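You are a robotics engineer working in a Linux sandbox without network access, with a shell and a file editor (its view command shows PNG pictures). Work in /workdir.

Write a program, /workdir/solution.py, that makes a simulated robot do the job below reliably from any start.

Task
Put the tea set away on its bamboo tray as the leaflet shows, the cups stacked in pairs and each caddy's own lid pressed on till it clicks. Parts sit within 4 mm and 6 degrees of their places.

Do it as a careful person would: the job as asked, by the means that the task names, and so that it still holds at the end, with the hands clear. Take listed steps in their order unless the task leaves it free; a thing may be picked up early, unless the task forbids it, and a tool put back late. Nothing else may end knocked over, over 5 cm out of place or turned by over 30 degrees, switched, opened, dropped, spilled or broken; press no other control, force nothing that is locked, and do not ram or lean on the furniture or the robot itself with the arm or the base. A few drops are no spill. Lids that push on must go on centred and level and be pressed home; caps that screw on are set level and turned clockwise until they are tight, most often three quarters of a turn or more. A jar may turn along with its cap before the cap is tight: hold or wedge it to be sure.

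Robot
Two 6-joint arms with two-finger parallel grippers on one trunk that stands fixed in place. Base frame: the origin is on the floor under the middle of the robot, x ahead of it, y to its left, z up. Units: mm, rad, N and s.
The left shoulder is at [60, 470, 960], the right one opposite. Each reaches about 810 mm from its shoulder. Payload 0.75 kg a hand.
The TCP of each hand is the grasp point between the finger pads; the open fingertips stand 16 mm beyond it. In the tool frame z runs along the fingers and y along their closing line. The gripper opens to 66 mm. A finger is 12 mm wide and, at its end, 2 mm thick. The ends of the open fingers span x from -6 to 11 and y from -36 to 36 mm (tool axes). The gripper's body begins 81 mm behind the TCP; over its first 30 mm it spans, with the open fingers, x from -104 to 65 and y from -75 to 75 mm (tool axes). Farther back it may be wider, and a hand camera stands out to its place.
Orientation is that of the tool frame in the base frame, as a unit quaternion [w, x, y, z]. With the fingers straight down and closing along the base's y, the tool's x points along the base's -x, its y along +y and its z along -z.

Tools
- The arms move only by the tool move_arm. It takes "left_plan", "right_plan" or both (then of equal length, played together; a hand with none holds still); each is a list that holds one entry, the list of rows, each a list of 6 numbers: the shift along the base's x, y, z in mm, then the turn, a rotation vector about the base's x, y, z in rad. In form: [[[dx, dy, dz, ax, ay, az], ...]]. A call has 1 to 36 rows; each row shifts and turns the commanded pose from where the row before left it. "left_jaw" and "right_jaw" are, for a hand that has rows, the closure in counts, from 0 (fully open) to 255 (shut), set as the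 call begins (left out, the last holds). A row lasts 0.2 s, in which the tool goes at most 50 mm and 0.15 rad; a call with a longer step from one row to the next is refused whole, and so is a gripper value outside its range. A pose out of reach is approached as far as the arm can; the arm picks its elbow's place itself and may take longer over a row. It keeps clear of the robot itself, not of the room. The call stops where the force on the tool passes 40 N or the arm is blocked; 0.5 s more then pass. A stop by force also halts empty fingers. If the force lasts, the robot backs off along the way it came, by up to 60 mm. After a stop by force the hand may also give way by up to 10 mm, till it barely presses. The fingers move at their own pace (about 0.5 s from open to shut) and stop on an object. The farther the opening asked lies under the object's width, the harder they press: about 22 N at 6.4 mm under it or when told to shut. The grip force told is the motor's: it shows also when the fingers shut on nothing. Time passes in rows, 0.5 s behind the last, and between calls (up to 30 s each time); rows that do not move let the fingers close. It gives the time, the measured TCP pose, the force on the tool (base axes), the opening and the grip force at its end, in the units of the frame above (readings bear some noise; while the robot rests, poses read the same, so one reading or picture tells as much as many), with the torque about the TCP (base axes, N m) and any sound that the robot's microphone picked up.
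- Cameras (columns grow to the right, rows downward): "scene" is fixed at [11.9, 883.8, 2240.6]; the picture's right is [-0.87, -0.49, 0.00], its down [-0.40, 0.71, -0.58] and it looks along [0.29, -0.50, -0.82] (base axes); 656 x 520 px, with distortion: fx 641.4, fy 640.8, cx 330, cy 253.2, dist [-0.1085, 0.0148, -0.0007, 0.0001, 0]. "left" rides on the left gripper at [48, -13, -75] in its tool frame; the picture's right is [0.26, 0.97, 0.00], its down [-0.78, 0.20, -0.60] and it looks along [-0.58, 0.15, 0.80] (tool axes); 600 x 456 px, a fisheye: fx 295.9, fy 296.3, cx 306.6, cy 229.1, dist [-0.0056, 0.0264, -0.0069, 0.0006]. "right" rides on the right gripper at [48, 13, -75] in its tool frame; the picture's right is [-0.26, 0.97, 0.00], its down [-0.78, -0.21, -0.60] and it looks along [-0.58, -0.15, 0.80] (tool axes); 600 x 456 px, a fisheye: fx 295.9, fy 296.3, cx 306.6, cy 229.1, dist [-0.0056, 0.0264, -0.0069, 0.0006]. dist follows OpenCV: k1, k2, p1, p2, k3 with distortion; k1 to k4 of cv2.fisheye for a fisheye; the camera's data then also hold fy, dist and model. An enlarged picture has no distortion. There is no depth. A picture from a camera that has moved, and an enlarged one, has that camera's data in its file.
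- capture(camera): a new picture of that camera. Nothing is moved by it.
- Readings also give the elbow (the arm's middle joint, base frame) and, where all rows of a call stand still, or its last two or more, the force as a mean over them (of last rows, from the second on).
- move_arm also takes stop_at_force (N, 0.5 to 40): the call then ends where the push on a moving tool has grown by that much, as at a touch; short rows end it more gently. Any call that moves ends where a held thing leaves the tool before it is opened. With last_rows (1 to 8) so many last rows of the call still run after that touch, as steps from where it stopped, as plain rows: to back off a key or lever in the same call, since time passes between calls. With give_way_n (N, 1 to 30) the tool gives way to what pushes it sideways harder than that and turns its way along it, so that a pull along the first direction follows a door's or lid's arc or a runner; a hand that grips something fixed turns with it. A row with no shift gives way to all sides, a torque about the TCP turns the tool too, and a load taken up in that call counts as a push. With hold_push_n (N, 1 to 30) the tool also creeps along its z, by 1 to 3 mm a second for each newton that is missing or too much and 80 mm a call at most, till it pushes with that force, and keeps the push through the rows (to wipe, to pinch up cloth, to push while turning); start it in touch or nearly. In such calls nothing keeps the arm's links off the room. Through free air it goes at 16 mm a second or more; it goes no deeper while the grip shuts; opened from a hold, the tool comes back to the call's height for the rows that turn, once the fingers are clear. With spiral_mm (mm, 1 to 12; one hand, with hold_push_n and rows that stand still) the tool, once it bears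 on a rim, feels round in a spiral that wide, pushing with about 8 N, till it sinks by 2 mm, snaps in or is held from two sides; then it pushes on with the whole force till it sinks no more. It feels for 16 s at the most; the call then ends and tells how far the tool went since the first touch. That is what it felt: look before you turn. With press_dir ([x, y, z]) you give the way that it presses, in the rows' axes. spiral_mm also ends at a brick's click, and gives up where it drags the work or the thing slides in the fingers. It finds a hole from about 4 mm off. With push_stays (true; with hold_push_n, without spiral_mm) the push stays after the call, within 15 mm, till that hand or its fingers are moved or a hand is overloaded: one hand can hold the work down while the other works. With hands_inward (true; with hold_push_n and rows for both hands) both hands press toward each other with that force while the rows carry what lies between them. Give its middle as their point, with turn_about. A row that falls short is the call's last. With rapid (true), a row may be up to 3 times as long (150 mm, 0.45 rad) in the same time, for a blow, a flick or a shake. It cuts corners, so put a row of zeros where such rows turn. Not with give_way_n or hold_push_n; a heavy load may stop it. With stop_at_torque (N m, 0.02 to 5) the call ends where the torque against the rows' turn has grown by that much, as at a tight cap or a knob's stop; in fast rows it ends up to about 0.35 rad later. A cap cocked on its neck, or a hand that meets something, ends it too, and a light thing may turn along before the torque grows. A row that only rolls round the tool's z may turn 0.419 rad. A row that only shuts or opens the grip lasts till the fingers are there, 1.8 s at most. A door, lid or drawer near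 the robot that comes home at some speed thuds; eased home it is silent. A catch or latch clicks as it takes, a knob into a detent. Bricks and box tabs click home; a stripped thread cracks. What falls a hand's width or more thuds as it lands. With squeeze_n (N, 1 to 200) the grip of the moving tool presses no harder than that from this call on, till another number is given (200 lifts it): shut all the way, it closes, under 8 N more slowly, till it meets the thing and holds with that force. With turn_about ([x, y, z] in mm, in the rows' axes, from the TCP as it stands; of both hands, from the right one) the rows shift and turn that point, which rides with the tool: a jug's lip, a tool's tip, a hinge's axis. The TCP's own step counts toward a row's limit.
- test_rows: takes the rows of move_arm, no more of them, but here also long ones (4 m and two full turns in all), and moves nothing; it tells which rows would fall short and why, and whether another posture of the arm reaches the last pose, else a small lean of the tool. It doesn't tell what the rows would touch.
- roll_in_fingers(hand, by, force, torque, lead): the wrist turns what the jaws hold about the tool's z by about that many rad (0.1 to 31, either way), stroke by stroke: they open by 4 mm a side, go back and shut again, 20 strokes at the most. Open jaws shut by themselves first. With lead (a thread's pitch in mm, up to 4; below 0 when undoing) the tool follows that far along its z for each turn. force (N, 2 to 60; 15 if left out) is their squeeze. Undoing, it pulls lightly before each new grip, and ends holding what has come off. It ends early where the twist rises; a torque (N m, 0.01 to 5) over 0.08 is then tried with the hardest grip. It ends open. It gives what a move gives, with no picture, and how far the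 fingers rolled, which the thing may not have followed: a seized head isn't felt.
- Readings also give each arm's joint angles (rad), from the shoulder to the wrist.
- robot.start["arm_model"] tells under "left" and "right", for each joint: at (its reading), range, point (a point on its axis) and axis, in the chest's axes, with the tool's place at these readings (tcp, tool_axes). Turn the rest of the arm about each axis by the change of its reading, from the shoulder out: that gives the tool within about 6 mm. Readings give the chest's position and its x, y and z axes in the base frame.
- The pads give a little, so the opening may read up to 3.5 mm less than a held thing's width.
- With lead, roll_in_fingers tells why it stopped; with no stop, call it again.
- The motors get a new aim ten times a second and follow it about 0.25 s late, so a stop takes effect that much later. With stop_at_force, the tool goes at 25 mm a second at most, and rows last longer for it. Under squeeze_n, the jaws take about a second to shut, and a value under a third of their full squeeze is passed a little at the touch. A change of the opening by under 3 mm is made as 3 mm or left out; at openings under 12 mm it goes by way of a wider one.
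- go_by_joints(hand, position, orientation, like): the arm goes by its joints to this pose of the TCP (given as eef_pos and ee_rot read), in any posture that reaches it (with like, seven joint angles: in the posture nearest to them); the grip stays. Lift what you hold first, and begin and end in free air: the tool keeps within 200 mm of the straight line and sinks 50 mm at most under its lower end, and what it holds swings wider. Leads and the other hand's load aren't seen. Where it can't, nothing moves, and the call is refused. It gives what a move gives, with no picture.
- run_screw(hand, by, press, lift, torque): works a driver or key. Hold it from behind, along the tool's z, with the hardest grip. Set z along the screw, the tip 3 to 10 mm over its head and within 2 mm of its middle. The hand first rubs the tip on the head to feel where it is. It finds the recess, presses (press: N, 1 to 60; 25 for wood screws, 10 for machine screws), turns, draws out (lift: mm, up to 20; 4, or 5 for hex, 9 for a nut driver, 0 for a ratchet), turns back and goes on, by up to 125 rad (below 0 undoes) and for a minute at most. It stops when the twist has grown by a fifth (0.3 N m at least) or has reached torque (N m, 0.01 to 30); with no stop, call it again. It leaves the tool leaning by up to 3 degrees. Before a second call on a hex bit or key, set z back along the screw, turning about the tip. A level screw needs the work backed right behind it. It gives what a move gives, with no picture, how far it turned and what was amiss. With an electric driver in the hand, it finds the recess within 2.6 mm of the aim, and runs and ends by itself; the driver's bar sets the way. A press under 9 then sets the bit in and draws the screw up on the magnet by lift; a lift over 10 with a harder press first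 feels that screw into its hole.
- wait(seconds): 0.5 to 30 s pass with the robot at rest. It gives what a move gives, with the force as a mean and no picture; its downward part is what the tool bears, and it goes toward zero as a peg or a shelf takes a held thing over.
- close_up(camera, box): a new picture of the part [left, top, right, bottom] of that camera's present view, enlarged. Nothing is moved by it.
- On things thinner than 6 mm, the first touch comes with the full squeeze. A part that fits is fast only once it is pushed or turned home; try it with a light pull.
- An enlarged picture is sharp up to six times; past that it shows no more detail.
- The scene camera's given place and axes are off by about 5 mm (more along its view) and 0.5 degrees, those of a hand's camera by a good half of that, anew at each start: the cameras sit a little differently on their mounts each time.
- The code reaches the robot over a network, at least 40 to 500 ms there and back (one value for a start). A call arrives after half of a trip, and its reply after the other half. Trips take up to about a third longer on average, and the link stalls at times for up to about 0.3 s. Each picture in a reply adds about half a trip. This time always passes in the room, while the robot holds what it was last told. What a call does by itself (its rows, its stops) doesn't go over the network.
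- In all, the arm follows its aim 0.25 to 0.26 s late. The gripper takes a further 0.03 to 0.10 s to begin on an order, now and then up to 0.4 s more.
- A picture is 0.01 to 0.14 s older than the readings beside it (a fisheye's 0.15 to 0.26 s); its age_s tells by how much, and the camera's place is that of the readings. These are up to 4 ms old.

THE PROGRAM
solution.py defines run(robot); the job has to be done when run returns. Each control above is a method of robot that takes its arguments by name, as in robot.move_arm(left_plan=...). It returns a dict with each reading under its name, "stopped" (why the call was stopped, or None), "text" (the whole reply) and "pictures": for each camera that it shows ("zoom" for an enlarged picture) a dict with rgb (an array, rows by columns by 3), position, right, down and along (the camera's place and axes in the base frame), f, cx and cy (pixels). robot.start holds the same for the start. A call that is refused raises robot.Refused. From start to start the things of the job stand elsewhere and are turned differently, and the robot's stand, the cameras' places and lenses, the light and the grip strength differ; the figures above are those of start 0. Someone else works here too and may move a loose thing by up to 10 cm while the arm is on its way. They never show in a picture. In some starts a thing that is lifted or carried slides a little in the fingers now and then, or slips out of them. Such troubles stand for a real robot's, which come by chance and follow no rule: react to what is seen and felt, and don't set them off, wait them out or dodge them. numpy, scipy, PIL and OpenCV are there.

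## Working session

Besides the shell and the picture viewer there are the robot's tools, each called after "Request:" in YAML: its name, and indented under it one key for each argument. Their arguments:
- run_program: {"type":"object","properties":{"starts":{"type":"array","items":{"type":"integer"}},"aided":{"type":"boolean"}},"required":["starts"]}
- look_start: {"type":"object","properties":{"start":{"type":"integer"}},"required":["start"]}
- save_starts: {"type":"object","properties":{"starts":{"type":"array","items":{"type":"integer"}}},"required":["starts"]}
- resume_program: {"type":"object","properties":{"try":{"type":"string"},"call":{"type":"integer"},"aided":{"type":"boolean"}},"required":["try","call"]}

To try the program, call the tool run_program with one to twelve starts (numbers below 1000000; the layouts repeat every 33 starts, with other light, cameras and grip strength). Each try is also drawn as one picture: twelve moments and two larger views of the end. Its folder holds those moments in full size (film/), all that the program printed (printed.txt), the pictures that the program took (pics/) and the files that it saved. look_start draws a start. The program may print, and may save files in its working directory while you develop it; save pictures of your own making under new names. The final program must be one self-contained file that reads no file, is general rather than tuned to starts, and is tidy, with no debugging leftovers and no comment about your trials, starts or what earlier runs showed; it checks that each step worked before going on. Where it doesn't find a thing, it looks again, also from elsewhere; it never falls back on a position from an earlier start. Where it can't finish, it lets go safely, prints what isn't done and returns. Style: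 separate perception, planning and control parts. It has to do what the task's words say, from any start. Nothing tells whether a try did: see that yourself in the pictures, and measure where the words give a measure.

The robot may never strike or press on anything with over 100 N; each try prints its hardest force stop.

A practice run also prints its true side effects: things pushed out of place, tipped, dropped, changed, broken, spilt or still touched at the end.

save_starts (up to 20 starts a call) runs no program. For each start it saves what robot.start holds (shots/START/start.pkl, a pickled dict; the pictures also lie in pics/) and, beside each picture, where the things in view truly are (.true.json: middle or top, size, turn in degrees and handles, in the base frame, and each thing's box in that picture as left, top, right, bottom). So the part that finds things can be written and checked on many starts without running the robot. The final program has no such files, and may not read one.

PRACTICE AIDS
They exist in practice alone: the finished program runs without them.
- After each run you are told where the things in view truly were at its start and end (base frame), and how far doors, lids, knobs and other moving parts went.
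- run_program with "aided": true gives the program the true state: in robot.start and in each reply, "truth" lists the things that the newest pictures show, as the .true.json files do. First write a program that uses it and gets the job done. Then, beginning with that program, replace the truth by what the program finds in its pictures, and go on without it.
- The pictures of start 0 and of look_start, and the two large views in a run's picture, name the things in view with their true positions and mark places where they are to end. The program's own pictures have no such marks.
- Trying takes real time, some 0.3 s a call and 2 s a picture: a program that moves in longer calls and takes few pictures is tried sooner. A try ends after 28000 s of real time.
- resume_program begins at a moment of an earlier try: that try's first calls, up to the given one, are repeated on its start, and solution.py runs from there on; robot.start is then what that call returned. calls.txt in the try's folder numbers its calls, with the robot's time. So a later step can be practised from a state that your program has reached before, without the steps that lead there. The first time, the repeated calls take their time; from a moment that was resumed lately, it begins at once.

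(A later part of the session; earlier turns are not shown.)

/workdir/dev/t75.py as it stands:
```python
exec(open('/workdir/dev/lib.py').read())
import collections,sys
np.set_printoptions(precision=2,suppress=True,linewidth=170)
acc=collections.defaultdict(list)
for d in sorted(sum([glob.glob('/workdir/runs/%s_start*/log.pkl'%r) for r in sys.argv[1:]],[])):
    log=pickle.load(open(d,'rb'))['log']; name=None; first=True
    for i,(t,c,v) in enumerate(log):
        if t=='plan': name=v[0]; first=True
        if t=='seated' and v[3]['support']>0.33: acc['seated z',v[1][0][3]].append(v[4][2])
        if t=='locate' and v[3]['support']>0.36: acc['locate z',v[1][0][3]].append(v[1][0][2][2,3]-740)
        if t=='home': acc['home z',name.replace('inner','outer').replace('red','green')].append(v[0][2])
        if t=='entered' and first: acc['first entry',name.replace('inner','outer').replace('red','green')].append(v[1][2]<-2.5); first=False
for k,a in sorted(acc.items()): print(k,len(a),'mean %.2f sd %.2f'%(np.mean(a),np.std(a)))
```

Request:
run_program:
  starts: [197,166,167,168,169,176,177,179,180,181,182]

```text
start 197: the program ran to its end; ended at 955 s after 505 calls; force stops 0; side effects: none; picture: runs/027_start197/film.png
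truly, at the start (base frame, mm): bamboo tea tray middle [562.0, 11.0, 753.0], turned 179.0 degrees; small clay pot middle [633.0, 360.0, 765.0], turned -176.0 degrees; steel infuser middle [417.0, 350.0, 759.0], turned 57.0 degrees; clay pot lid middle [356.0, 195.0, 753.0], turned 60.0 degrees; small pitcher middle [548.0, 172.0, 771.0], turned 129.0 degrees; tasting cup middle [385.0, 93.0, 756.0], turned -103.0 degrees; tasting cup middle [317.0, 123.0, 756.0], turned 92.0 degrees; tasting cup middle [466.0, -160.0, 756.0], turned 69.0 degrees; tasting cup middle [364.0, -166.0, 756.0], turned -148.0 degrees; green caddy middle [542.0, -185.0, 771.0], turned 3.0 degrees; red caddy middle [681.0, -125.0, 771.0], turned 13.0 degrees; green caddy lid middle [420.0, -279.0, 748.0], turned -137.0 degrees; red caddy lid middle [691.0, -213.0, 748.0], turned -44.0 degrees; battery candle middle [438.0, 465.0, 775.0], turned -90.0 degrees; candle cup middle [423.0, 535.0, 757.0], turned -90.0 degrees
truly, at the end (base frame, mm): bamboo tea tray middle [560.0, 9.0, 753.0], turned 179.0 degrees; small clay pot middle [616.0, -31.0, 775.0], turned 176.0 degrees; steel infuser middle [614.0, -31.0, 789.0], turned -22.0 degrees; clay pot lid middle [615.0, -31.0, 816.0], turned 119.0 degrees; small pitcher middle [495.0, -28.0, 781.0], turned 178.0 degrees; tasting cup middle [591.0, 52.0, 766.0], turned -133.0 degrees; tasting cup middle [654.0, 51.0, 766.0], turned 157.0 degrees; tasting cup middle [591.0, 52.0, 790.0], turned 139.0 degrees; tasting cup middle [654.0, 52.0, 790.0], turned -113.0 degrees; green caddy middle [528.0, 55.0, 781.0], turned -17.0 degrees; red caddy middle [469.0, 56.0, 781.0], turned 13.0 degrees; green caddy lid middle [528.0, 55.0, 808.0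], turned -161.0 degrees; red caddy lid middle [469.0, 56.0, 808.0], turned -15.0 degrees; battery candle middle [438.0, 465.0, 775.0], turned -90.0 degrees; gourd finial middle [358.0, 575.0, 759.0], turned -90.0 degrees; candle cup middle [423.0, 535.0, 757.0], turned -90.0 degrees
The tea set is put away.
calls 505 pics 137 cpu 134 MB 289

start 166: the program ran to its end; ended at 716 s after 413 calls; force stops 0; side effects: none; picture: runs/027_start166/film.png
truly, at the start (base frame, mm): bamboo tea tray middle [493.0, -55.0, 753.0], turned -90.0 degrees; small clay pot middle [564.0, 199.0, 765.0], turned -28.0 degrees; steel infuser middle [433.0, 174.0, 759.0], turned -12.0 degrees; clay pot lid middle [546.0, 293.0, 753.0], turned 9.0 degrees; small pitcher middle [337.0, 130.0, 771.0], turned -76.0 degrees; tasting cup middle [329.0, 260.0, 756.0], turned 90.0 degrees; tasting cup middle [359.0, -152.0, 756.0], turned -11.0 degrees; tasting cup middle [621.0, -76.0, 756.0], turned 154.0 degrees; tasting cup middle [323.0, 46.0, 756.0], turned 115.0 degrees; green caddy middle [329.0, -284.0, 771.0], turned 147.0 degrees; red caddy middle [542.0, -297.0, 771.0], turned -26.0 degrees; green caddy lid middle [444.0, -253.0, 748.0], turned 77.0 degrees; red caddy lid middle [665.0, -368.0, 748.0], turned -12.0 degrees; battery candle middle [388.0, 365.0, 775.0], turned -90.0 degrees
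truly, at the end (base frame, mm): bamboo tea tray middle [493.0, -55.0, 753.0], turned -90.0 degrees; small clay pot middle [530.0, 1.0, 775.0], turned -90.0 degrees; steel infuser middle [530.0, 1.0, 789.0], turned -57.0 degrees; clay pot lid middle [531.0, 0.0, 816.0], turned -62.0 degrees; small pitcher middle [530.0, -121.0, 781.0], turned -90.0 degrees; tasting cup middle [449.0, 35.0, 790.0], turned 55.0 degrees; tasting cup middle [448.0, -27.0, 766.0], turned -11.0 degrees; tasting cup middle [449.0, -28.0, 790.0], turned -128.0 degrees; tasting cup middle [449.0, 35.0, 766.0], turned 127.0 degrees; green caddy middle [448.0, -89.0, 781.0], turned -164.0 degrees; red caddy middle [449.0, -148.0, 781.0], turned 9.0 degrees; green caddy lid middle [448.0, -89.0, 808.0], turned 88.0 degrees; red caddy lid middle [449.0, -148.0, 808.0], turned 12.0 degrees; gourd finial middle [308.0, 475.0, 759.0], turned -90.0 degrees; battery candle middle [388.0, 365.0, 775.0], turned -90.0 degrees; candle cup middle [373.0, 435.0, 757.0], turned -90.0 degrees
The tea set is put away.
calls 413 pics 122 cpu 105 MB 283

start 167: the program ran to its end; ended at 753 s after 419 calls; force stops 0; side effects: none; picture: runs/027_start167/film.png
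truly, at the start (base frame, mm): bamboo tea tray middle [500.0, 46.0, 753.0], turned 1.0 degrees; small clay pot middle [547.0, 292.0, 765.0], turned 130.0 degrees; steel infuser middle [440.0, 354.0, 759.0], turned -52.0 degrees; clay pot lid middle [401.0, 215.0, 753.0], turned 79.0 degrees; small pitcher middle [315.0, 258.0, 771.0], turned 68.0 degrees; tasting cup middle [303.0, 114.0, 756.0], turned 130.0 degrees; tasting cup middle [354.0, -145.0, 756.0], turned -79.0 degrees; tasting cup middle [492.0, -201.0, 756.0], turned 142.0 degrees; tasting cup middle [517.0, -278.0, 756.0], turned -74.0 degrees; green caddy middle [278.0, -191.0, 771.0], turned 94.0 degrees; red caddy middle [602.0, -267.0, 771.0], turned -3.0 degrees; green caddy lid middle [327.0, -278.0, 748.0], turned 107.0 degrees; red caddy lid middle [296.0, -12.0, 748.0], turned 164.0 degrees; battery candle middle [388.0, 415.0, 775.0], turned -90.0 degrees; candle cup middle [373.0, 485.0, 757.0], turned -90.0 degrees
truly, at the end (base frame, mm): bamboo tea tray middle [500.0, 46.0, 753.0], turned 1.0 degrees; small clay pot middle [444.0, 81.0, 775.0], turned 2.0 degrees; steel infuser middle [445.0, 81.0, 789.0], turned -87.0 degrees; clay pot lid middle [445.0, 82.0, 816.0], turned 68.0 degrees; small pitcher middle [564.0, 85.0, 781.0], turned 1.0 degrees; tasting cup middle [410.0, -1.0, 766.0], turned 113.0 degrees; tasting cup middle [411.0, -2.0, 790.0], turned -77.0 degrees; tasting cup middle [474.0, 0.0, 790.0], turned -175.0 degrees; tasting cup middle [473.0, 1.0, 766.0], turned -47.0 degrees; green caddy middle [534.0, 3.0, 781.0], turned 1.0 degrees; red caddy middle [593.0, 5.0, 781.0], turned 57.0 degrees; green caddy lid middle [534.0, 3.0, 808.0], turned 66.0 degrees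; red caddy lid middle [593.0, 5.0, 808.0], turned -135.0 degrees; battery candle middle [388.0, 415.0, 775.0], turned -90.0 degrees; gourd finial middle [308.0, 525.0, 759.0], turned -90.0 degrees; candle cup middle [373.0, 485.0, 757.0], turned -90.0 degrees
The tea set is put away.
calls 419 pics 124 cpu 92 MB 284

start 168: the program ran to its end; ended at 980 s after 551 calls; force stops 0; side effects: none; picture: runs/027_start168/film.png
truly, at the start (base frame, mm): bamboo tea tray middle [536.0, 11.0, 753.0], turned -93.0 degrees; small clay pot middle [478.0, 221.0, 765.0], turned 68.0 degrees; steel infuser middle [336.0, 191.0, 759.0], turned -116.0 degrees; clay pot lid middle [581.0, 268.0, 753.0], turned 86.0 degrees; small pitcher middle [283.0, 306.0, 771.0], turned 79.0 degrees; tasting cup middle [364.0, 302.0, 756.0], turned -53.0 degrees; tasting cup middle [315.0, 82.0, 756.0], turned 103.0 degrees; tasting cup middle [376.0, -78.0, 756.0], turned -12.0 degrees; tasting cup middle [428.0, -305.0, 756.0], turned -117.0 degrees; green caddy middle [538.0, -311.0, 771.0], turned 5.0 degrees; red caddy middle [644.0, -197.0, 771.0], turned 103.0 degrees; green caddy lid middle [272.0, -236.0, 748.0], turned 75.0 degrees; red caddy lid middle [494.0, -212.0, 748.0], turned -36.0 degrees; battery candle middle [388.0, 415.0, 775.0], turned -90.0 degrees
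truly, at the end (base frame, mm): bamboo tea tray middle [536.0, 12.0, 753.0], turned -93.0 degrees; small clay pot middle [575.0, 66.0, 775.0], turned -96.0 degrees; steel infuser middle [575.0, 66.0, 789.0], turned -58.0 degrees; clay pot lid middle [576.0, 65.0, 816.0], turned 41.0 degrees; small pitcher middle [569.0, -56.0, 781.0], turned -92.0 degrees; tasting cup middle [494.0, 41.0, 766.0], turned -116.0 degrees; tasting cup middle [497.0, 104.0, 766.0], turned 118.0 degrees; tasting cup middle [494.0, 42.0, 790.0], turned 3.0 degrees; tasting cup middle [498.0, 104.0, 790.0], turned -70.0 degrees; green caddy middle [489.0, -20.0, 781.0], turned 37.0 degrees; red caddy middle [487.0, -79.0, 781.0], turned 129.0 degrees; green caddy lid middle [489.0, -20.0, 808.0], turned 0.0 degrees; red caddy lid middle [487.0, -79.0, 808.0], turned -27.0 degrees; battery candle middle [388.0, 415.0, 775.0], turned -90.0 degrees; candle cup middle [373.0, 485.0, 757.0], turned -90.0 degrees
Taking stock again: the pitcher is not where it was
The tea set is put away.
calls 551 pics 163 cpu 174 MB 334

start 169: the program ran to its end; ended at 860 s after 502 calls; force stops 0; side effects: none; picture: runs/027_start169/film.png
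truly, at the start (base frame, mm): bamboo tea tray middle [531.0, 19.0, 753.0], turned 81.0 degrees; small clay pot middle [657.0, 278.0, 765.0], turned -122.0 degrees; steel infuser middle [475.0, 203.0, 759.0], turned -14.0 degrees; clay pot lid middle [512.0, 284.0, 753.0], turned 117.0 degrees; small pitcher middle [376.0, 243.0, 771.0], turned -7.0 degrees; tasting cup middle [346.0, 93.0, 756.0], turned -178.0 degrees; tasting cup middle [343.0, 11.0, 756.0], turned 2.0 degrees; tasting cup middle [377.0, -71.0, 756.0], turned 101.0 degrees; tasting cup middle [351.0, -271.0, 756.0], turned 16.0 degrees; green caddy middle [308.0, -113.0, 771.0], turned 0.0 degrees; red caddy middle [576.0, -177.0, 771.0], turned 92.0 degrees; green caddy lid middle [562.0, -291.0, 748.0], turned -165.0 degrees; red caddy lid middle [427.0, -254.0, 748.0], turned 137.0 degrees; battery candle middle [388.0, 415.0, 775.0], turned -90.0 degrees; candle cup middle [373.0, 485.0, 757.0], turned -90.0 degrees; leaflet middle [777.0, -36.0, 873.0], turned -90.0 degrees
truly, at the end (base frame, mm): bamboo tea tray middle [531.0, 19.0, 753.0], turned 81.0 degrees; small clay pot middle [486.0, -30.0, 775.0], turned 80.0 degrees; steel infuser middle [487.0, -29.0, 789.0], turned 13.0 degrees; clay pot lid middle [488.0, -29.0, 816.0], turned 133.0 degrees; small pitcher middle [505.0, 90.0, 781.0], turned 81.0 degrees; tasting cup middle [572.0, -14.0, 790.0], turned 144.0 degrees; tasting cup middle [561.0, -78.0, 766.0], turned -25.0 degrees; tasting cup middle [561.0, -77.0, 790.0], turned 127.0 degrees; tasting cup middle [571.0, -15.0, 766.0], turned -34.0 degrees; green caddy middle [580.0, 46.0, 781.0], turned 43.0 degrees; red caddy middle [590.0, 103.0, 781.0], turned 124.0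 degrees; green caddy lid middle [580.0, 46.0, 808.0], turned 173.0 degrees; red caddy lid middle [590.0, 103.0, 808.0], turned -167.0 degrees; battery candle middle [388.0, 415.0, 775.0], turned -90.0 degrees; gourd finial middle [308.0, 525.0, 759.0], turned -90.0 degrees; candle cup middle [373.0, 485.0, 757.0], turned -90.0 degrees
The tea set is put away.
calls 502 pics 146 cpu 128 MB 274

start 176: the program ran to its end; ended at 825 s after 457 calls; force stops 0; side effects: none; picture: runs/027_start176/film.png
truly, at the start (base frame, mm): bamboo tea tray middle [493.0, -2.0, 753.0], turned -80.0 degrees; small clay pot middle [315.0, 242.0, 765.0], turned 50.0 degrees; steel infuser middle [325.0, 374.0, 759.0], turned -4.0 degrees; clay pot lid middle [602.0, 228.0, 753.0], turned 101.0 degrees; small pitcher middle [560.0, 334.0, 771.0], turned 165.0 degrees; tasting cup middle [293.0, 142.0, 756.0], turned -94.0 degrees; tasting cup middle [305.0, 61.0, 756.0], turned 60.0 degrees; tasting cup middle [281.0, -121.0, 756.0], turned 91.0 degrees; tasting cup middle [439.0, -213.0, 756.0], turned -111.0 degrees; green caddy middle [613.0, -208.0, 771.0], turned -75.0 degrees; red caddy middle [589.0, -297.0, 771.0], turned -108.0 degrees; green caddy lid middle [539.0, -198.0, 748.0], turned -35.0 degrees; red caddy lid middle [339.0, -34.0, 748.0], turned -3.0 degrees; battery candle middle [388.0, 415.0, 775.0], turned -90.0 degrees; candle cup middle [373.0, 485.0, 757.0], turned -90.0 degrees; gourd finial middle [308.0, 525.0, 759.0], turned -90.0 degrees
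truly, at the end (base frame, mm): bamboo tea tray middle [492.0, -3.0, 753.0], turned -80.0 degrees; small clay pot middle [521.0, 59.0, 775.0], turned -80.0 degrees; steel infuser middle [522.0, 59.0, 789.0], turned -72.0 degrees; clay pot lid middle [522.0, 59.0, 816.0], turned 87.0 degrees; small pitcher middle [540.0, -61.0, 781.0], turned -79.0 degrees; tasting cup middle [433.0, 78.0, 766.0], turned -91.0 degrees; tasting cup middle [445.0, 17.0, 766.0], turned 65.0 degrees; tasting cup middle [433.0, 77.0, 790.0], turned 142.0 degrees; tasting cup middle [444.0, 17.0, 790.0], turned -83.0 degrees; green caddy middle [454.0, -44.0, 781.0], turned -41.0 degrees; red caddy middle [465.0, -103.0, 781.0], turned -63.0 degrees; green caddy lid middle [454.0, -44.0, 808.0], turned -19.0 degrees; red caddy lid middle [465.0, -103.0, 808.0], turned -17.0 degrees; battery candle middle [388.0, 415.0, 775.0], turned -90.0 degrees; gourd finial middle [308.0, 525.0, 759.0], turned -90.0 degrees; candle cup middle [373.0, 485.0, 757.0], turned -90.0 degrees
The tea set is put away.
calls 457 pics 131 cpu 105 MB 277

start 177: the program ran to its end; ended at 889 s after 569 calls; force stops 0; side effects: none; picture: runs/027_start177/film.png
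truly, at the start (base frame, mm): bamboo tea tray middle [520.0, -65.0, 753.0], turned -84.0 degrees; small clay pot middle [568.0, 287.0, 765.0], turned 155.0 degrees; steel infuser middle [387.0, 303.0, 759.0], turned 124.0 degrees; clay pot lid middle [436.0, 162.0, 753.0], turned 7.0 degrees; small pitcher middle [333.0, 193.0, 771.0], turned 53.0 degrees; tasting cup middle [319.0, 42.0, 756.0], turned -93.0 degrees; tasting cup middle [370.0, -145.0, 756.0], turned 0.0 degrees; tasting cup middle [303.0, -260.0, 756.0], turned 63.0 degrees; tasting cup middle [418.0, -289.0, 756.0], turned -136.0 degrees; green caddy middle [366.0, -366.0, 771.0], turned -171.0 degrees; red caddy middle [566.0, -324.0, 771.0], turned -35.0 degrees; green caddy lid middle [584.0, -245.0, 748.0], turned -177.0 degrees; red caddy lid middle [292.0, -81.0, 748.0], turned -85.0 degrees; battery candle middle [388.0, 365.0, 775.0], turned -90.0 degrees
truly, at the end (base frame, mm): bamboo tea tray middle [521.0, -65.0, 753.0], turned -84.0 degrees; small clay pot middle [555.0, -7.0, 775.0], turned -84.0 degrees; steel infuser middle [554.0, -8.0, 789.0], turned 41.0 degrees; clay pot lid middle [555.0, -8.0, 816.0], turned -41.0 degrees; small pitcher middle [566.0, -127.0, 781.0], turned -84.0 degrees; tasting cup middle [468.0, 20.0, 766.0], turned -82.0 degrees; tasting cup middle [475.0, -41.0, 766.0], turned 0.0 degrees; tasting cup middle [469.0, 20.0, 790.0], turned 18.0 degrees; tasting cup middle [476.0, -41.0, 790.0], turned -118.0 degrees; green caddy middle [480.0, -103.0, 781.0], turned -124.0 degrees; red caddy middle [488.0, -163.0, 781.0], turned 28.0 degrees; green caddy lid middle [480.0, -103.0, 808.0], turned 172.0 degrees; red caddy lid middle [488.0, -163.0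, 808.0], turned -91.0 degrees; gourd finial middle [308.0, 475.0, 759.0], turned -90.0 degrees; battery candle middle [388.0, 365.0, 775.0], turned -90.0 degrees; candle cup middle [373.0, 435.0, 757.0], turned -90.0 degrees
The tea set is put away.
calls 569 pics 150 cpu 135 MB 281

start 179: the program ran to its end; ended at 753 s after 445 calls; force stops 0; side effects: none; picture: runs/027_start179/film.png
truly, at the start (base frame, mm): bamboo tea tray middle [493.0, -55.0, 753.0], turned -90.0 degrees; small clay pot middle [515.0, 221.0, 765.0], turned -83.0 degrees; steel infuser middle [429.0, 161.0, 759.0], turned 11.0 degrees; clay pot lid middle [698.0, 214.0, 753.0], turned 12.0 degrees; small pitcher middle [313.0, 244.0, 771.0], turned -137.0 degrees; tasting cup middle [352.0, 128.0, 756.0], turned -13.0 degrees; tasting cup middle [358.0, -350.0, 756.0], turned 59.0 degrees; tasting cup middle [365.0, 7.0, 756.0], turned 87.0 degrees; tasting cup middle [560.0, -271.0, 756.0], turned -67.0 degrees; green caddy middle [705.0, -334.0, 771.0], turned -155.0 degrees; red caddy middle [547.0, -357.0, 771.0], turned 86.0 degrees; green caddy lid middle [473.0, -293.0, 748.0], turned 99.0 degrees; red caddy lid middle [293.0, -187.0, 748.0], turned 5.0 degrees; battery candle middle [388.0, 365.0, 775.0], turned -90.0 degrees
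truly, at the end (base frame, mm): bamboo tea tray middle [494.0, -54.0, 753.0], turned -90.0 degrees; small clay pot middle [533.0, 1.0, 775.0], turned -88.0 degrees; steel infuser middle [532.0, 0.0, 789.0], turned -41.0 degrees; clay pot lid middle [532.0, -1.0, 816.0], turned -10.0 degrees; small pitcher middle [534.0, -119.0, 781.0], turned -88.0 degrees; tasting cup middle [450.0, 36.0, 766.0], turned -13.0 degrees; tasting cup middle [451.0, -25.0, 790.0], turned 54.0 degrees; tasting cup middle [450.0, 37.0, 790.0], turned 79.0 degrees; tasting cup middle [450.0, -25.0, 766.0], turned -66.0 degrees; green caddy middle [451.0, -87.0, 781.0], turned -98.0 degrees; red caddy middle [450.0, -149.0, 781.0], turned 140.0 degrees; green caddy lid middle [451.0, -87.0, 808.0], turned 119.0 degrees; red caddy lid middle [450.0, -149.0, 808.0], turned 0.0 degrees; gourd finial middle [308.0, 475.0, 759.0], turned -90.0 degrees; battery candle middle [388.0, 365.0, 775.0], turned -90.0 degrees; candle cup middle [373.0, 435.0, 757.0], turned -90.0 degrees
The tea set is put away.
calls 445 pics 131 cpu 110 MB 276

start 180: the program ran to its end; ended at 959 s after 553 calls; force stops 0; side effects: none; picture: runs/027_start180/film.png
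truly, at the start (base frame, mm): bamboo tea tray middle [533.0, -74.0, 753.0], turned -85.0 degrees; small clay pot middle [466.0, 231.0, 765.0], turned 67.0 degrees; steel infuser middle [371.0, -25.0, 759.0], turned -175.0 degrees; clay pot lid middle [364.0, 304.0, 753.0], turned 126.0 degrees; small pitcher middle [583.0, 217.0, 771.0], turned -37.0 degrees; tasting cup middle [330.0, 146.0, 756.0], turned -175.0 degrees; tasting cup middle [476.0, 125.0, 756.0], turned 14.0 degrees; tasting cup middle [373.0, -332.0, 756.0], turned 102.0 degrees; tasting cup middle [316.0, -122.0, 756.0], turned 95.0 degrees; green caddy middle [314.0, -202.0, 771.0], turned -113.0 degrees; red caddy middle [483.0, -286.0, 771.0], turned 43.0 degrees; green caddy lid middle [528.0, -368.0, 748.0], turned -114.0 degrees; red caddy lid middle [625.0, -326.0, 748.0], turned 118.0 degrees; battery candle middle [388.0, 365.0, 775.0], turned -90.0 degrees; leaflet middle [774.0, -3.0, 873.0], turned -91.0 degrees
truly, at the end (base frame, mm): bamboo tea tray middle [534.0, -73.0, 753.0], turned -85.0 degrees; small clay pot middle [567.0, -13.0, 775.0], turned -87.0 degrees; steel infuser middle [567.0, -15.0, 789.0], turned 138.0 degrees; clay pot lid middle [568.0, -15.0, 816.0], turned 67.0 degrees; small pitcher middle [577.0, -134.0, 781.0], turned -84.0 degrees; tasting cup middle [480.0, 14.0, 790.0], turned 174.0 degrees; tasting cup middle [481.0, 14.0, 766.0], turned 9.0 degrees; tasting cup middle [486.0, -51.0, 790.0], turned 109.0 degrees; tasting cup middle [487.0, -50.0, 766.0], turned 72.0 degrees; green caddy middle [492.0, -110.0, 781.0], turned -101.0 degrees; red caddy middle [499.0, -171.0, 781.0], turned 88.0 degrees; green caddy lid middle [492.0, -110.0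, 808.0], turned -84.0 degrees; red caddy lid middle [499.0, -171.0, 808.0], turned 142.0 degrees; battery candle middle [388.0, 365.0, 775.0], turned -90.0 degrees; candle cup middle [373.0, 435.0, 757.0], turned -90.0 degrees; drip pan middle [388.0, 520.0, 746.0], turned -90.0 degrees
Taking stock again: the outer top cup is not where it was
The tea set is put away.
calls 553 pics 161 cpu 138 MB 330

start 181: the program ran to its end; ended at 1098 s after 587 calls; force stops 0; side effects: none; picture: runs/027_start181/film.png
truly, at the start (base frame, mm): bamboo tea tray middle [513.0, -67.0, 753.0], turned -88.0 degrees; small clay pot middle [620.0, 273.0, 765.0], turned 98.0 degrees; steel infuser middle [438.0, 236.0, 759.0], turned -6.0 degrees; clay pot lid middle [436.0, 165.0, 753.0], turned 83.0 degrees; small pitcher middle [332.0, 194.0, 771.0], turned -143.0 degrees; tasting cup middle [326.0, 72.0, 756.0], turned -16.0 degrees; tasting cup middle [370.0, -29.0, 756.0], turned -77.0 degrees; tasting cup middle [283.0, -23.0, 756.0], turned -19.0 degrees; tasting cup middle [382.0, -158.0, 756.0], turned -68.0 degrees; green caddy middle [569.0, -289.0, 771.0], turned -158.0 degrees; red caddy middle [315.0, -255.0, 771.0], turned -69.0 degrees; green caddy lid middle [463.0, -276.0, 748.0], turned 160.0 degrees; red caddy lid middle [291.0, -116.0, 748.0], turned 75.0 degrees; battery candle middle [388.0, 365.0, 775.0], turned -90.0 degrees; candle cup middle [373.0, 435.0, 757.0], turned -90.0 degrees; leaflet middle [772.0, -23.0, 873.0], turned -95.0 degrees
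truly, at the end (base frame, mm): bamboo tea tray middle [514.0, -69.0, 753.0], turned -88.0 degrees; small clay pot middle [550.0, -12.0, 775.0], turned -88.0 degrees; steel infuser middle [550.0, -13.0, 789.0], turned -69.0 degrees; clay pot lid middle [550.0, -13.0, 816.0], turned 122.0 degrees; small pitcher middle [554.0, -133.0, 781.0], turned -88.0 degrees; tasting cup middle [467.0, 22.0, 766.0], turned -2.0 degrees; tasting cup middle [466.0, 21.0, 790.0], turned -67.0 degrees; tasting cup middle [470.0, -41.0, 790.0], turned -10.0 degrees; tasting cup middle [470.0, -42.0, 766.0], turned -65.0 degrees; green caddy middle [471.0, -103.0, 781.0], turned -118.0 degrees; red caddy middle [475.0, -163.0, 781.0], turned -47.0 degrees; green caddy lid middle [471.0, -103.0, 808.0], turned 180.0 degrees; red caddy lid middle [475.0, -163.0, 808.0], turned 64.0 degrees; gourd finial middle [308.0, 475.0, 759.0], turned -90.0 degrees; battery candle middle [388.0, 365.0, 775.0], turned -90.0 degrees; candle cup middle [373.0, 435.0, 757.0], turned -90.0 degrees
The tea set is put away.
calls 587 pics 152 cpu 130 MB 275

start 182: the program ran to its end; ended at 731 s after 442 calls; force stops 0; side effects: none; picture: runs/027_start182/film.png
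truly, at the start (base frame, mm): bamboo tea tray middle [493.0, -5.0, 753.0], turned -90.0 degrees; small clay pot middle [532.0, 215.0, 765.0], turned 158.0 degrees; steel infuser middle [436.0, 342.0, 759.0], turned -54.0 degrees; clay pot lid middle [351.0, 333.0, 753.0], turned -146.0 degrees; small pitcher middle [583.0, 314.0, 771.0], turned -27.0 degrees; tasting cup middle [348.0, 181.0, 756.0], turned -114.0 degrees; tasting cup middle [327.0, -44.0, 756.0], turned -106.0 degrees; tasting cup middle [342.0, 78.0, 756.0], turned 43.0 degrees; tasting cup middle [337.0, -127.0, 756.0], turned 160.0 degrees; green caddy middle [632.0, -76.0, 771.0], turned 100.0 degrees; red caddy middle [458.0, -190.0, 771.0], turned -81.0 degrees; green caddy lid middle [349.0, -267.0, 748.0], turned -50.0 degrees; red caddy lid middle [560.0, -262.0, 748.0], turned 117.0 degrees; battery candle middle [388.0, 415.0, 775.0], turned -90.0 degrees; candle cup middle [373.0, 485.0, 757.0], turned -90.0 degrees; lantern roof middle [528.0, 490.0, 772.0], turned -80.0 degrees
truly, at the end (base frame, mm): bamboo tea tray middle [493.0, -4.0, 753.0], turned -90.0 degrees; small clay pot middle [531.0, 51.0, 775.0], turned -91.0 degrees; steel infuser middle [530.0, 51.0, 789.0], turned -123.0 degrees; clay pot lid middle [530.0, 52.0, 816.0], turned 136.0 degrees; small pitcher middle [531.0, -69.0, 781.0], turned -88.0 degrees; tasting cup middle [449.0, 86.0, 766.0], turned -115.0 degrees; tasting cup middle [450.0, 85.0, 790.0], turned -88.0 degrees; tasting cup middle [448.0, 23.0, 766.0], turned 50.0 degrees; tasting cup middle [449.0, 23.0, 790.0], turned 126.0 degrees; green caddy middle [450.0, -38.0, 781.0], turned 150.0 degrees; red caddy middle [449.0, -99.0, 781.0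], turned -42.0 degrees; green caddy lid middle [450.0, -38.0, 808.0], turned -59.0 degrees; red caddy lid middle [449.0, -99.0, 808.0], turned 136.0 degrees; battery candle middle [388.0, 415.0, 775.0], turned -90.0 degrees; gourd finial middle [308.0, 525.0, 759.0], turned -90.0 degrees; candle cup middle [373.0, 485.0, 757.0], turned -90.0 degrees
The tea set is put away.
calls 442 pics 128 cpu 111 MB 271
```

```bash
cd /workdir; python dev/sum.py 027 | cut -c1-700; python dev/t75.py 027 | grep "first\|pitcher"
```

```text
027_start166 
027_start167 27:slide pitcher [-1  0 -5  0  1 -2]; 237:slide red lid [  0   0 -24  -1  -1   0]
027_start168 35:locate pitcher sup0.07; 36:MISHAP the pitcher is not where it was; 81:borne6 infuser 3.1
027_start169 204:seat green caddy [1.  3.  0.7] tilt 3; 267:3rd entry green lid; 321:3rd entry red lid
027_start176 114:borne6 outer cup 4.3
027_start177 249:slide red caddy [-3 -4  0 -3  3  0]; 263:3rd entry red caddy; 267:borne6 red caddy 12.1; 275:slide red caddy [ 2  4  0  4 -2  0]; 285:slide red caddy [-3 -4  0 -4  3  0]; 293:borne6 red caddy 13.5
027_start179 72:borne6 infuser 3.0; 134:slide inner cup [-2 -3  0 -6  4  0]; 223:slide red caddy [-3 -3  0 -4  3  0]; 259:seated green lid sup0.39
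027_start180 26:slide pitcher [ 2 -1  2 -1 -2  0]; 115:borne6 outer cup 2.5; 161:seat inner top cup [ 1.  -2.5  0.8] tilt 0; 165:locate outer top cup sup0.05; 165:strange 999; 166:MISHAP the outer top cup is not where it was; 226:slide red caddy [-3 -4  0 -4  3  0]; 240:3rd entry red caddy; 249:borne6 red caddy 3.9; 257:slide red caddy [ 1  3  0  3 -1  0]; 316:slide red lid [-2 -1  0 -4  7  0]
027_start181 126:borne6 outer cup 3.2; 127:slide outer cup [ 3 -3  1 -6 -7  0]; 137:borne6 outer cup 3.6; 138:slide outer cup [-3  3  0  7  9  0]; 144:3rd entry outer cup; 148:borne6 outer cup -0.9; 252:slide red caddy [-2 -3  0 -3  2  0]; 312:borne6 red lid 5.2; 326:3rd entry red lid; 328:slide red lid [ 0  1  1  5 -7  0]; 346:seat red lid [0.  2.5 0.9] tilt 11; 368:seated red lid sup0.37
027_start182 39:slide pitcher [ 3 -3  0  0 -1  2]; 63:borne6 infuser 2.7; 206:slide red caddy [-2 -3  0 -4  2  0]; 214:borne6 red caddy 10.8; 215:slide red caddy [-2 -4  2 -3  2  0]; 225:borne6 red caddy 8.1; 226:slide red caddy [ 0  1  4  4 -1  0]; 232:3rd entry red caddy
027_start197 81:in hand pot lid sup0.39; 146:3rd entry inner cup
('enter', '') 178 mean 0.82 [0. 0. 1. 1. 1.]
('press', '') 43 mean 11.49 [ 6.   6.  10.  17.2 18. ]
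('review', True) 71 mean 0.72 [0.48 0.56 0.73 0.83 0.87]
('first entry', 'green caddy') 22 mean 0.73 sd 0.45
('first entry', 'green lid') 23 mean 0.78 sd 0.41
('first entry', 'infuser') 11 mean 1.00 sd 0.00
('first entry', 'outer cup') 22 mean 0.68 sd 0.47
('first entry', 'outer top cup') 22 mean 0.91 sd 0.29
('first entry', 'pitcher') 11 mean 1.00 sd 0.00
('first entry', 'pot') 11 mean 1.00 sd 0.00
('first entry', 'pot lid') 11 mean 1.00 sd 0.00
('home z', 'pitcher') 11 mean 1.08 sd 0.56
('locate z', 'pitcher') 42 mean 0.47 sd 0.50
('seated z', 'pitcher') 11 mean 0.01 sd 0.13
```

```bash
cd /workdir; ls; wc -l src/*.py; cat mk.sh
```

```text
bak
dev
mk.sh
pics
runs
shots
solution.py
src
start0
view
   107 src/00_head.py
   281 src/10_shapes.py
   120 src/15_kin.py
   268 src/20_vision.py
    99 src/25_find.py
   120 src/26_parts.py
    65 src/27_clutter.py
    33 src/28_obstacles.py
    48 src/28_strays.py
   154 src/29_world.py
    75 src/30_plan.py
   262 src/32_grasp.py
    84 src/34_route.py
   152 src/40_control.py
   521 src/50_task.py
  2389 total
#!/bin/sh
cd /workdir; python - "$@" <<'PY'
import glob,sys
parts=[open(f).read().strip('\n') for f in sorted(glob.glob('src/*.py'))]+[open('dev/%s.py'%a).read().strip('\n') for a in sys.argv[1:]]
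open('solution.py','w').write('\n\n\n'.join(parts)+'\n')
PY
python -c "import ast;ast.parse(open('solution.py').read())"
```

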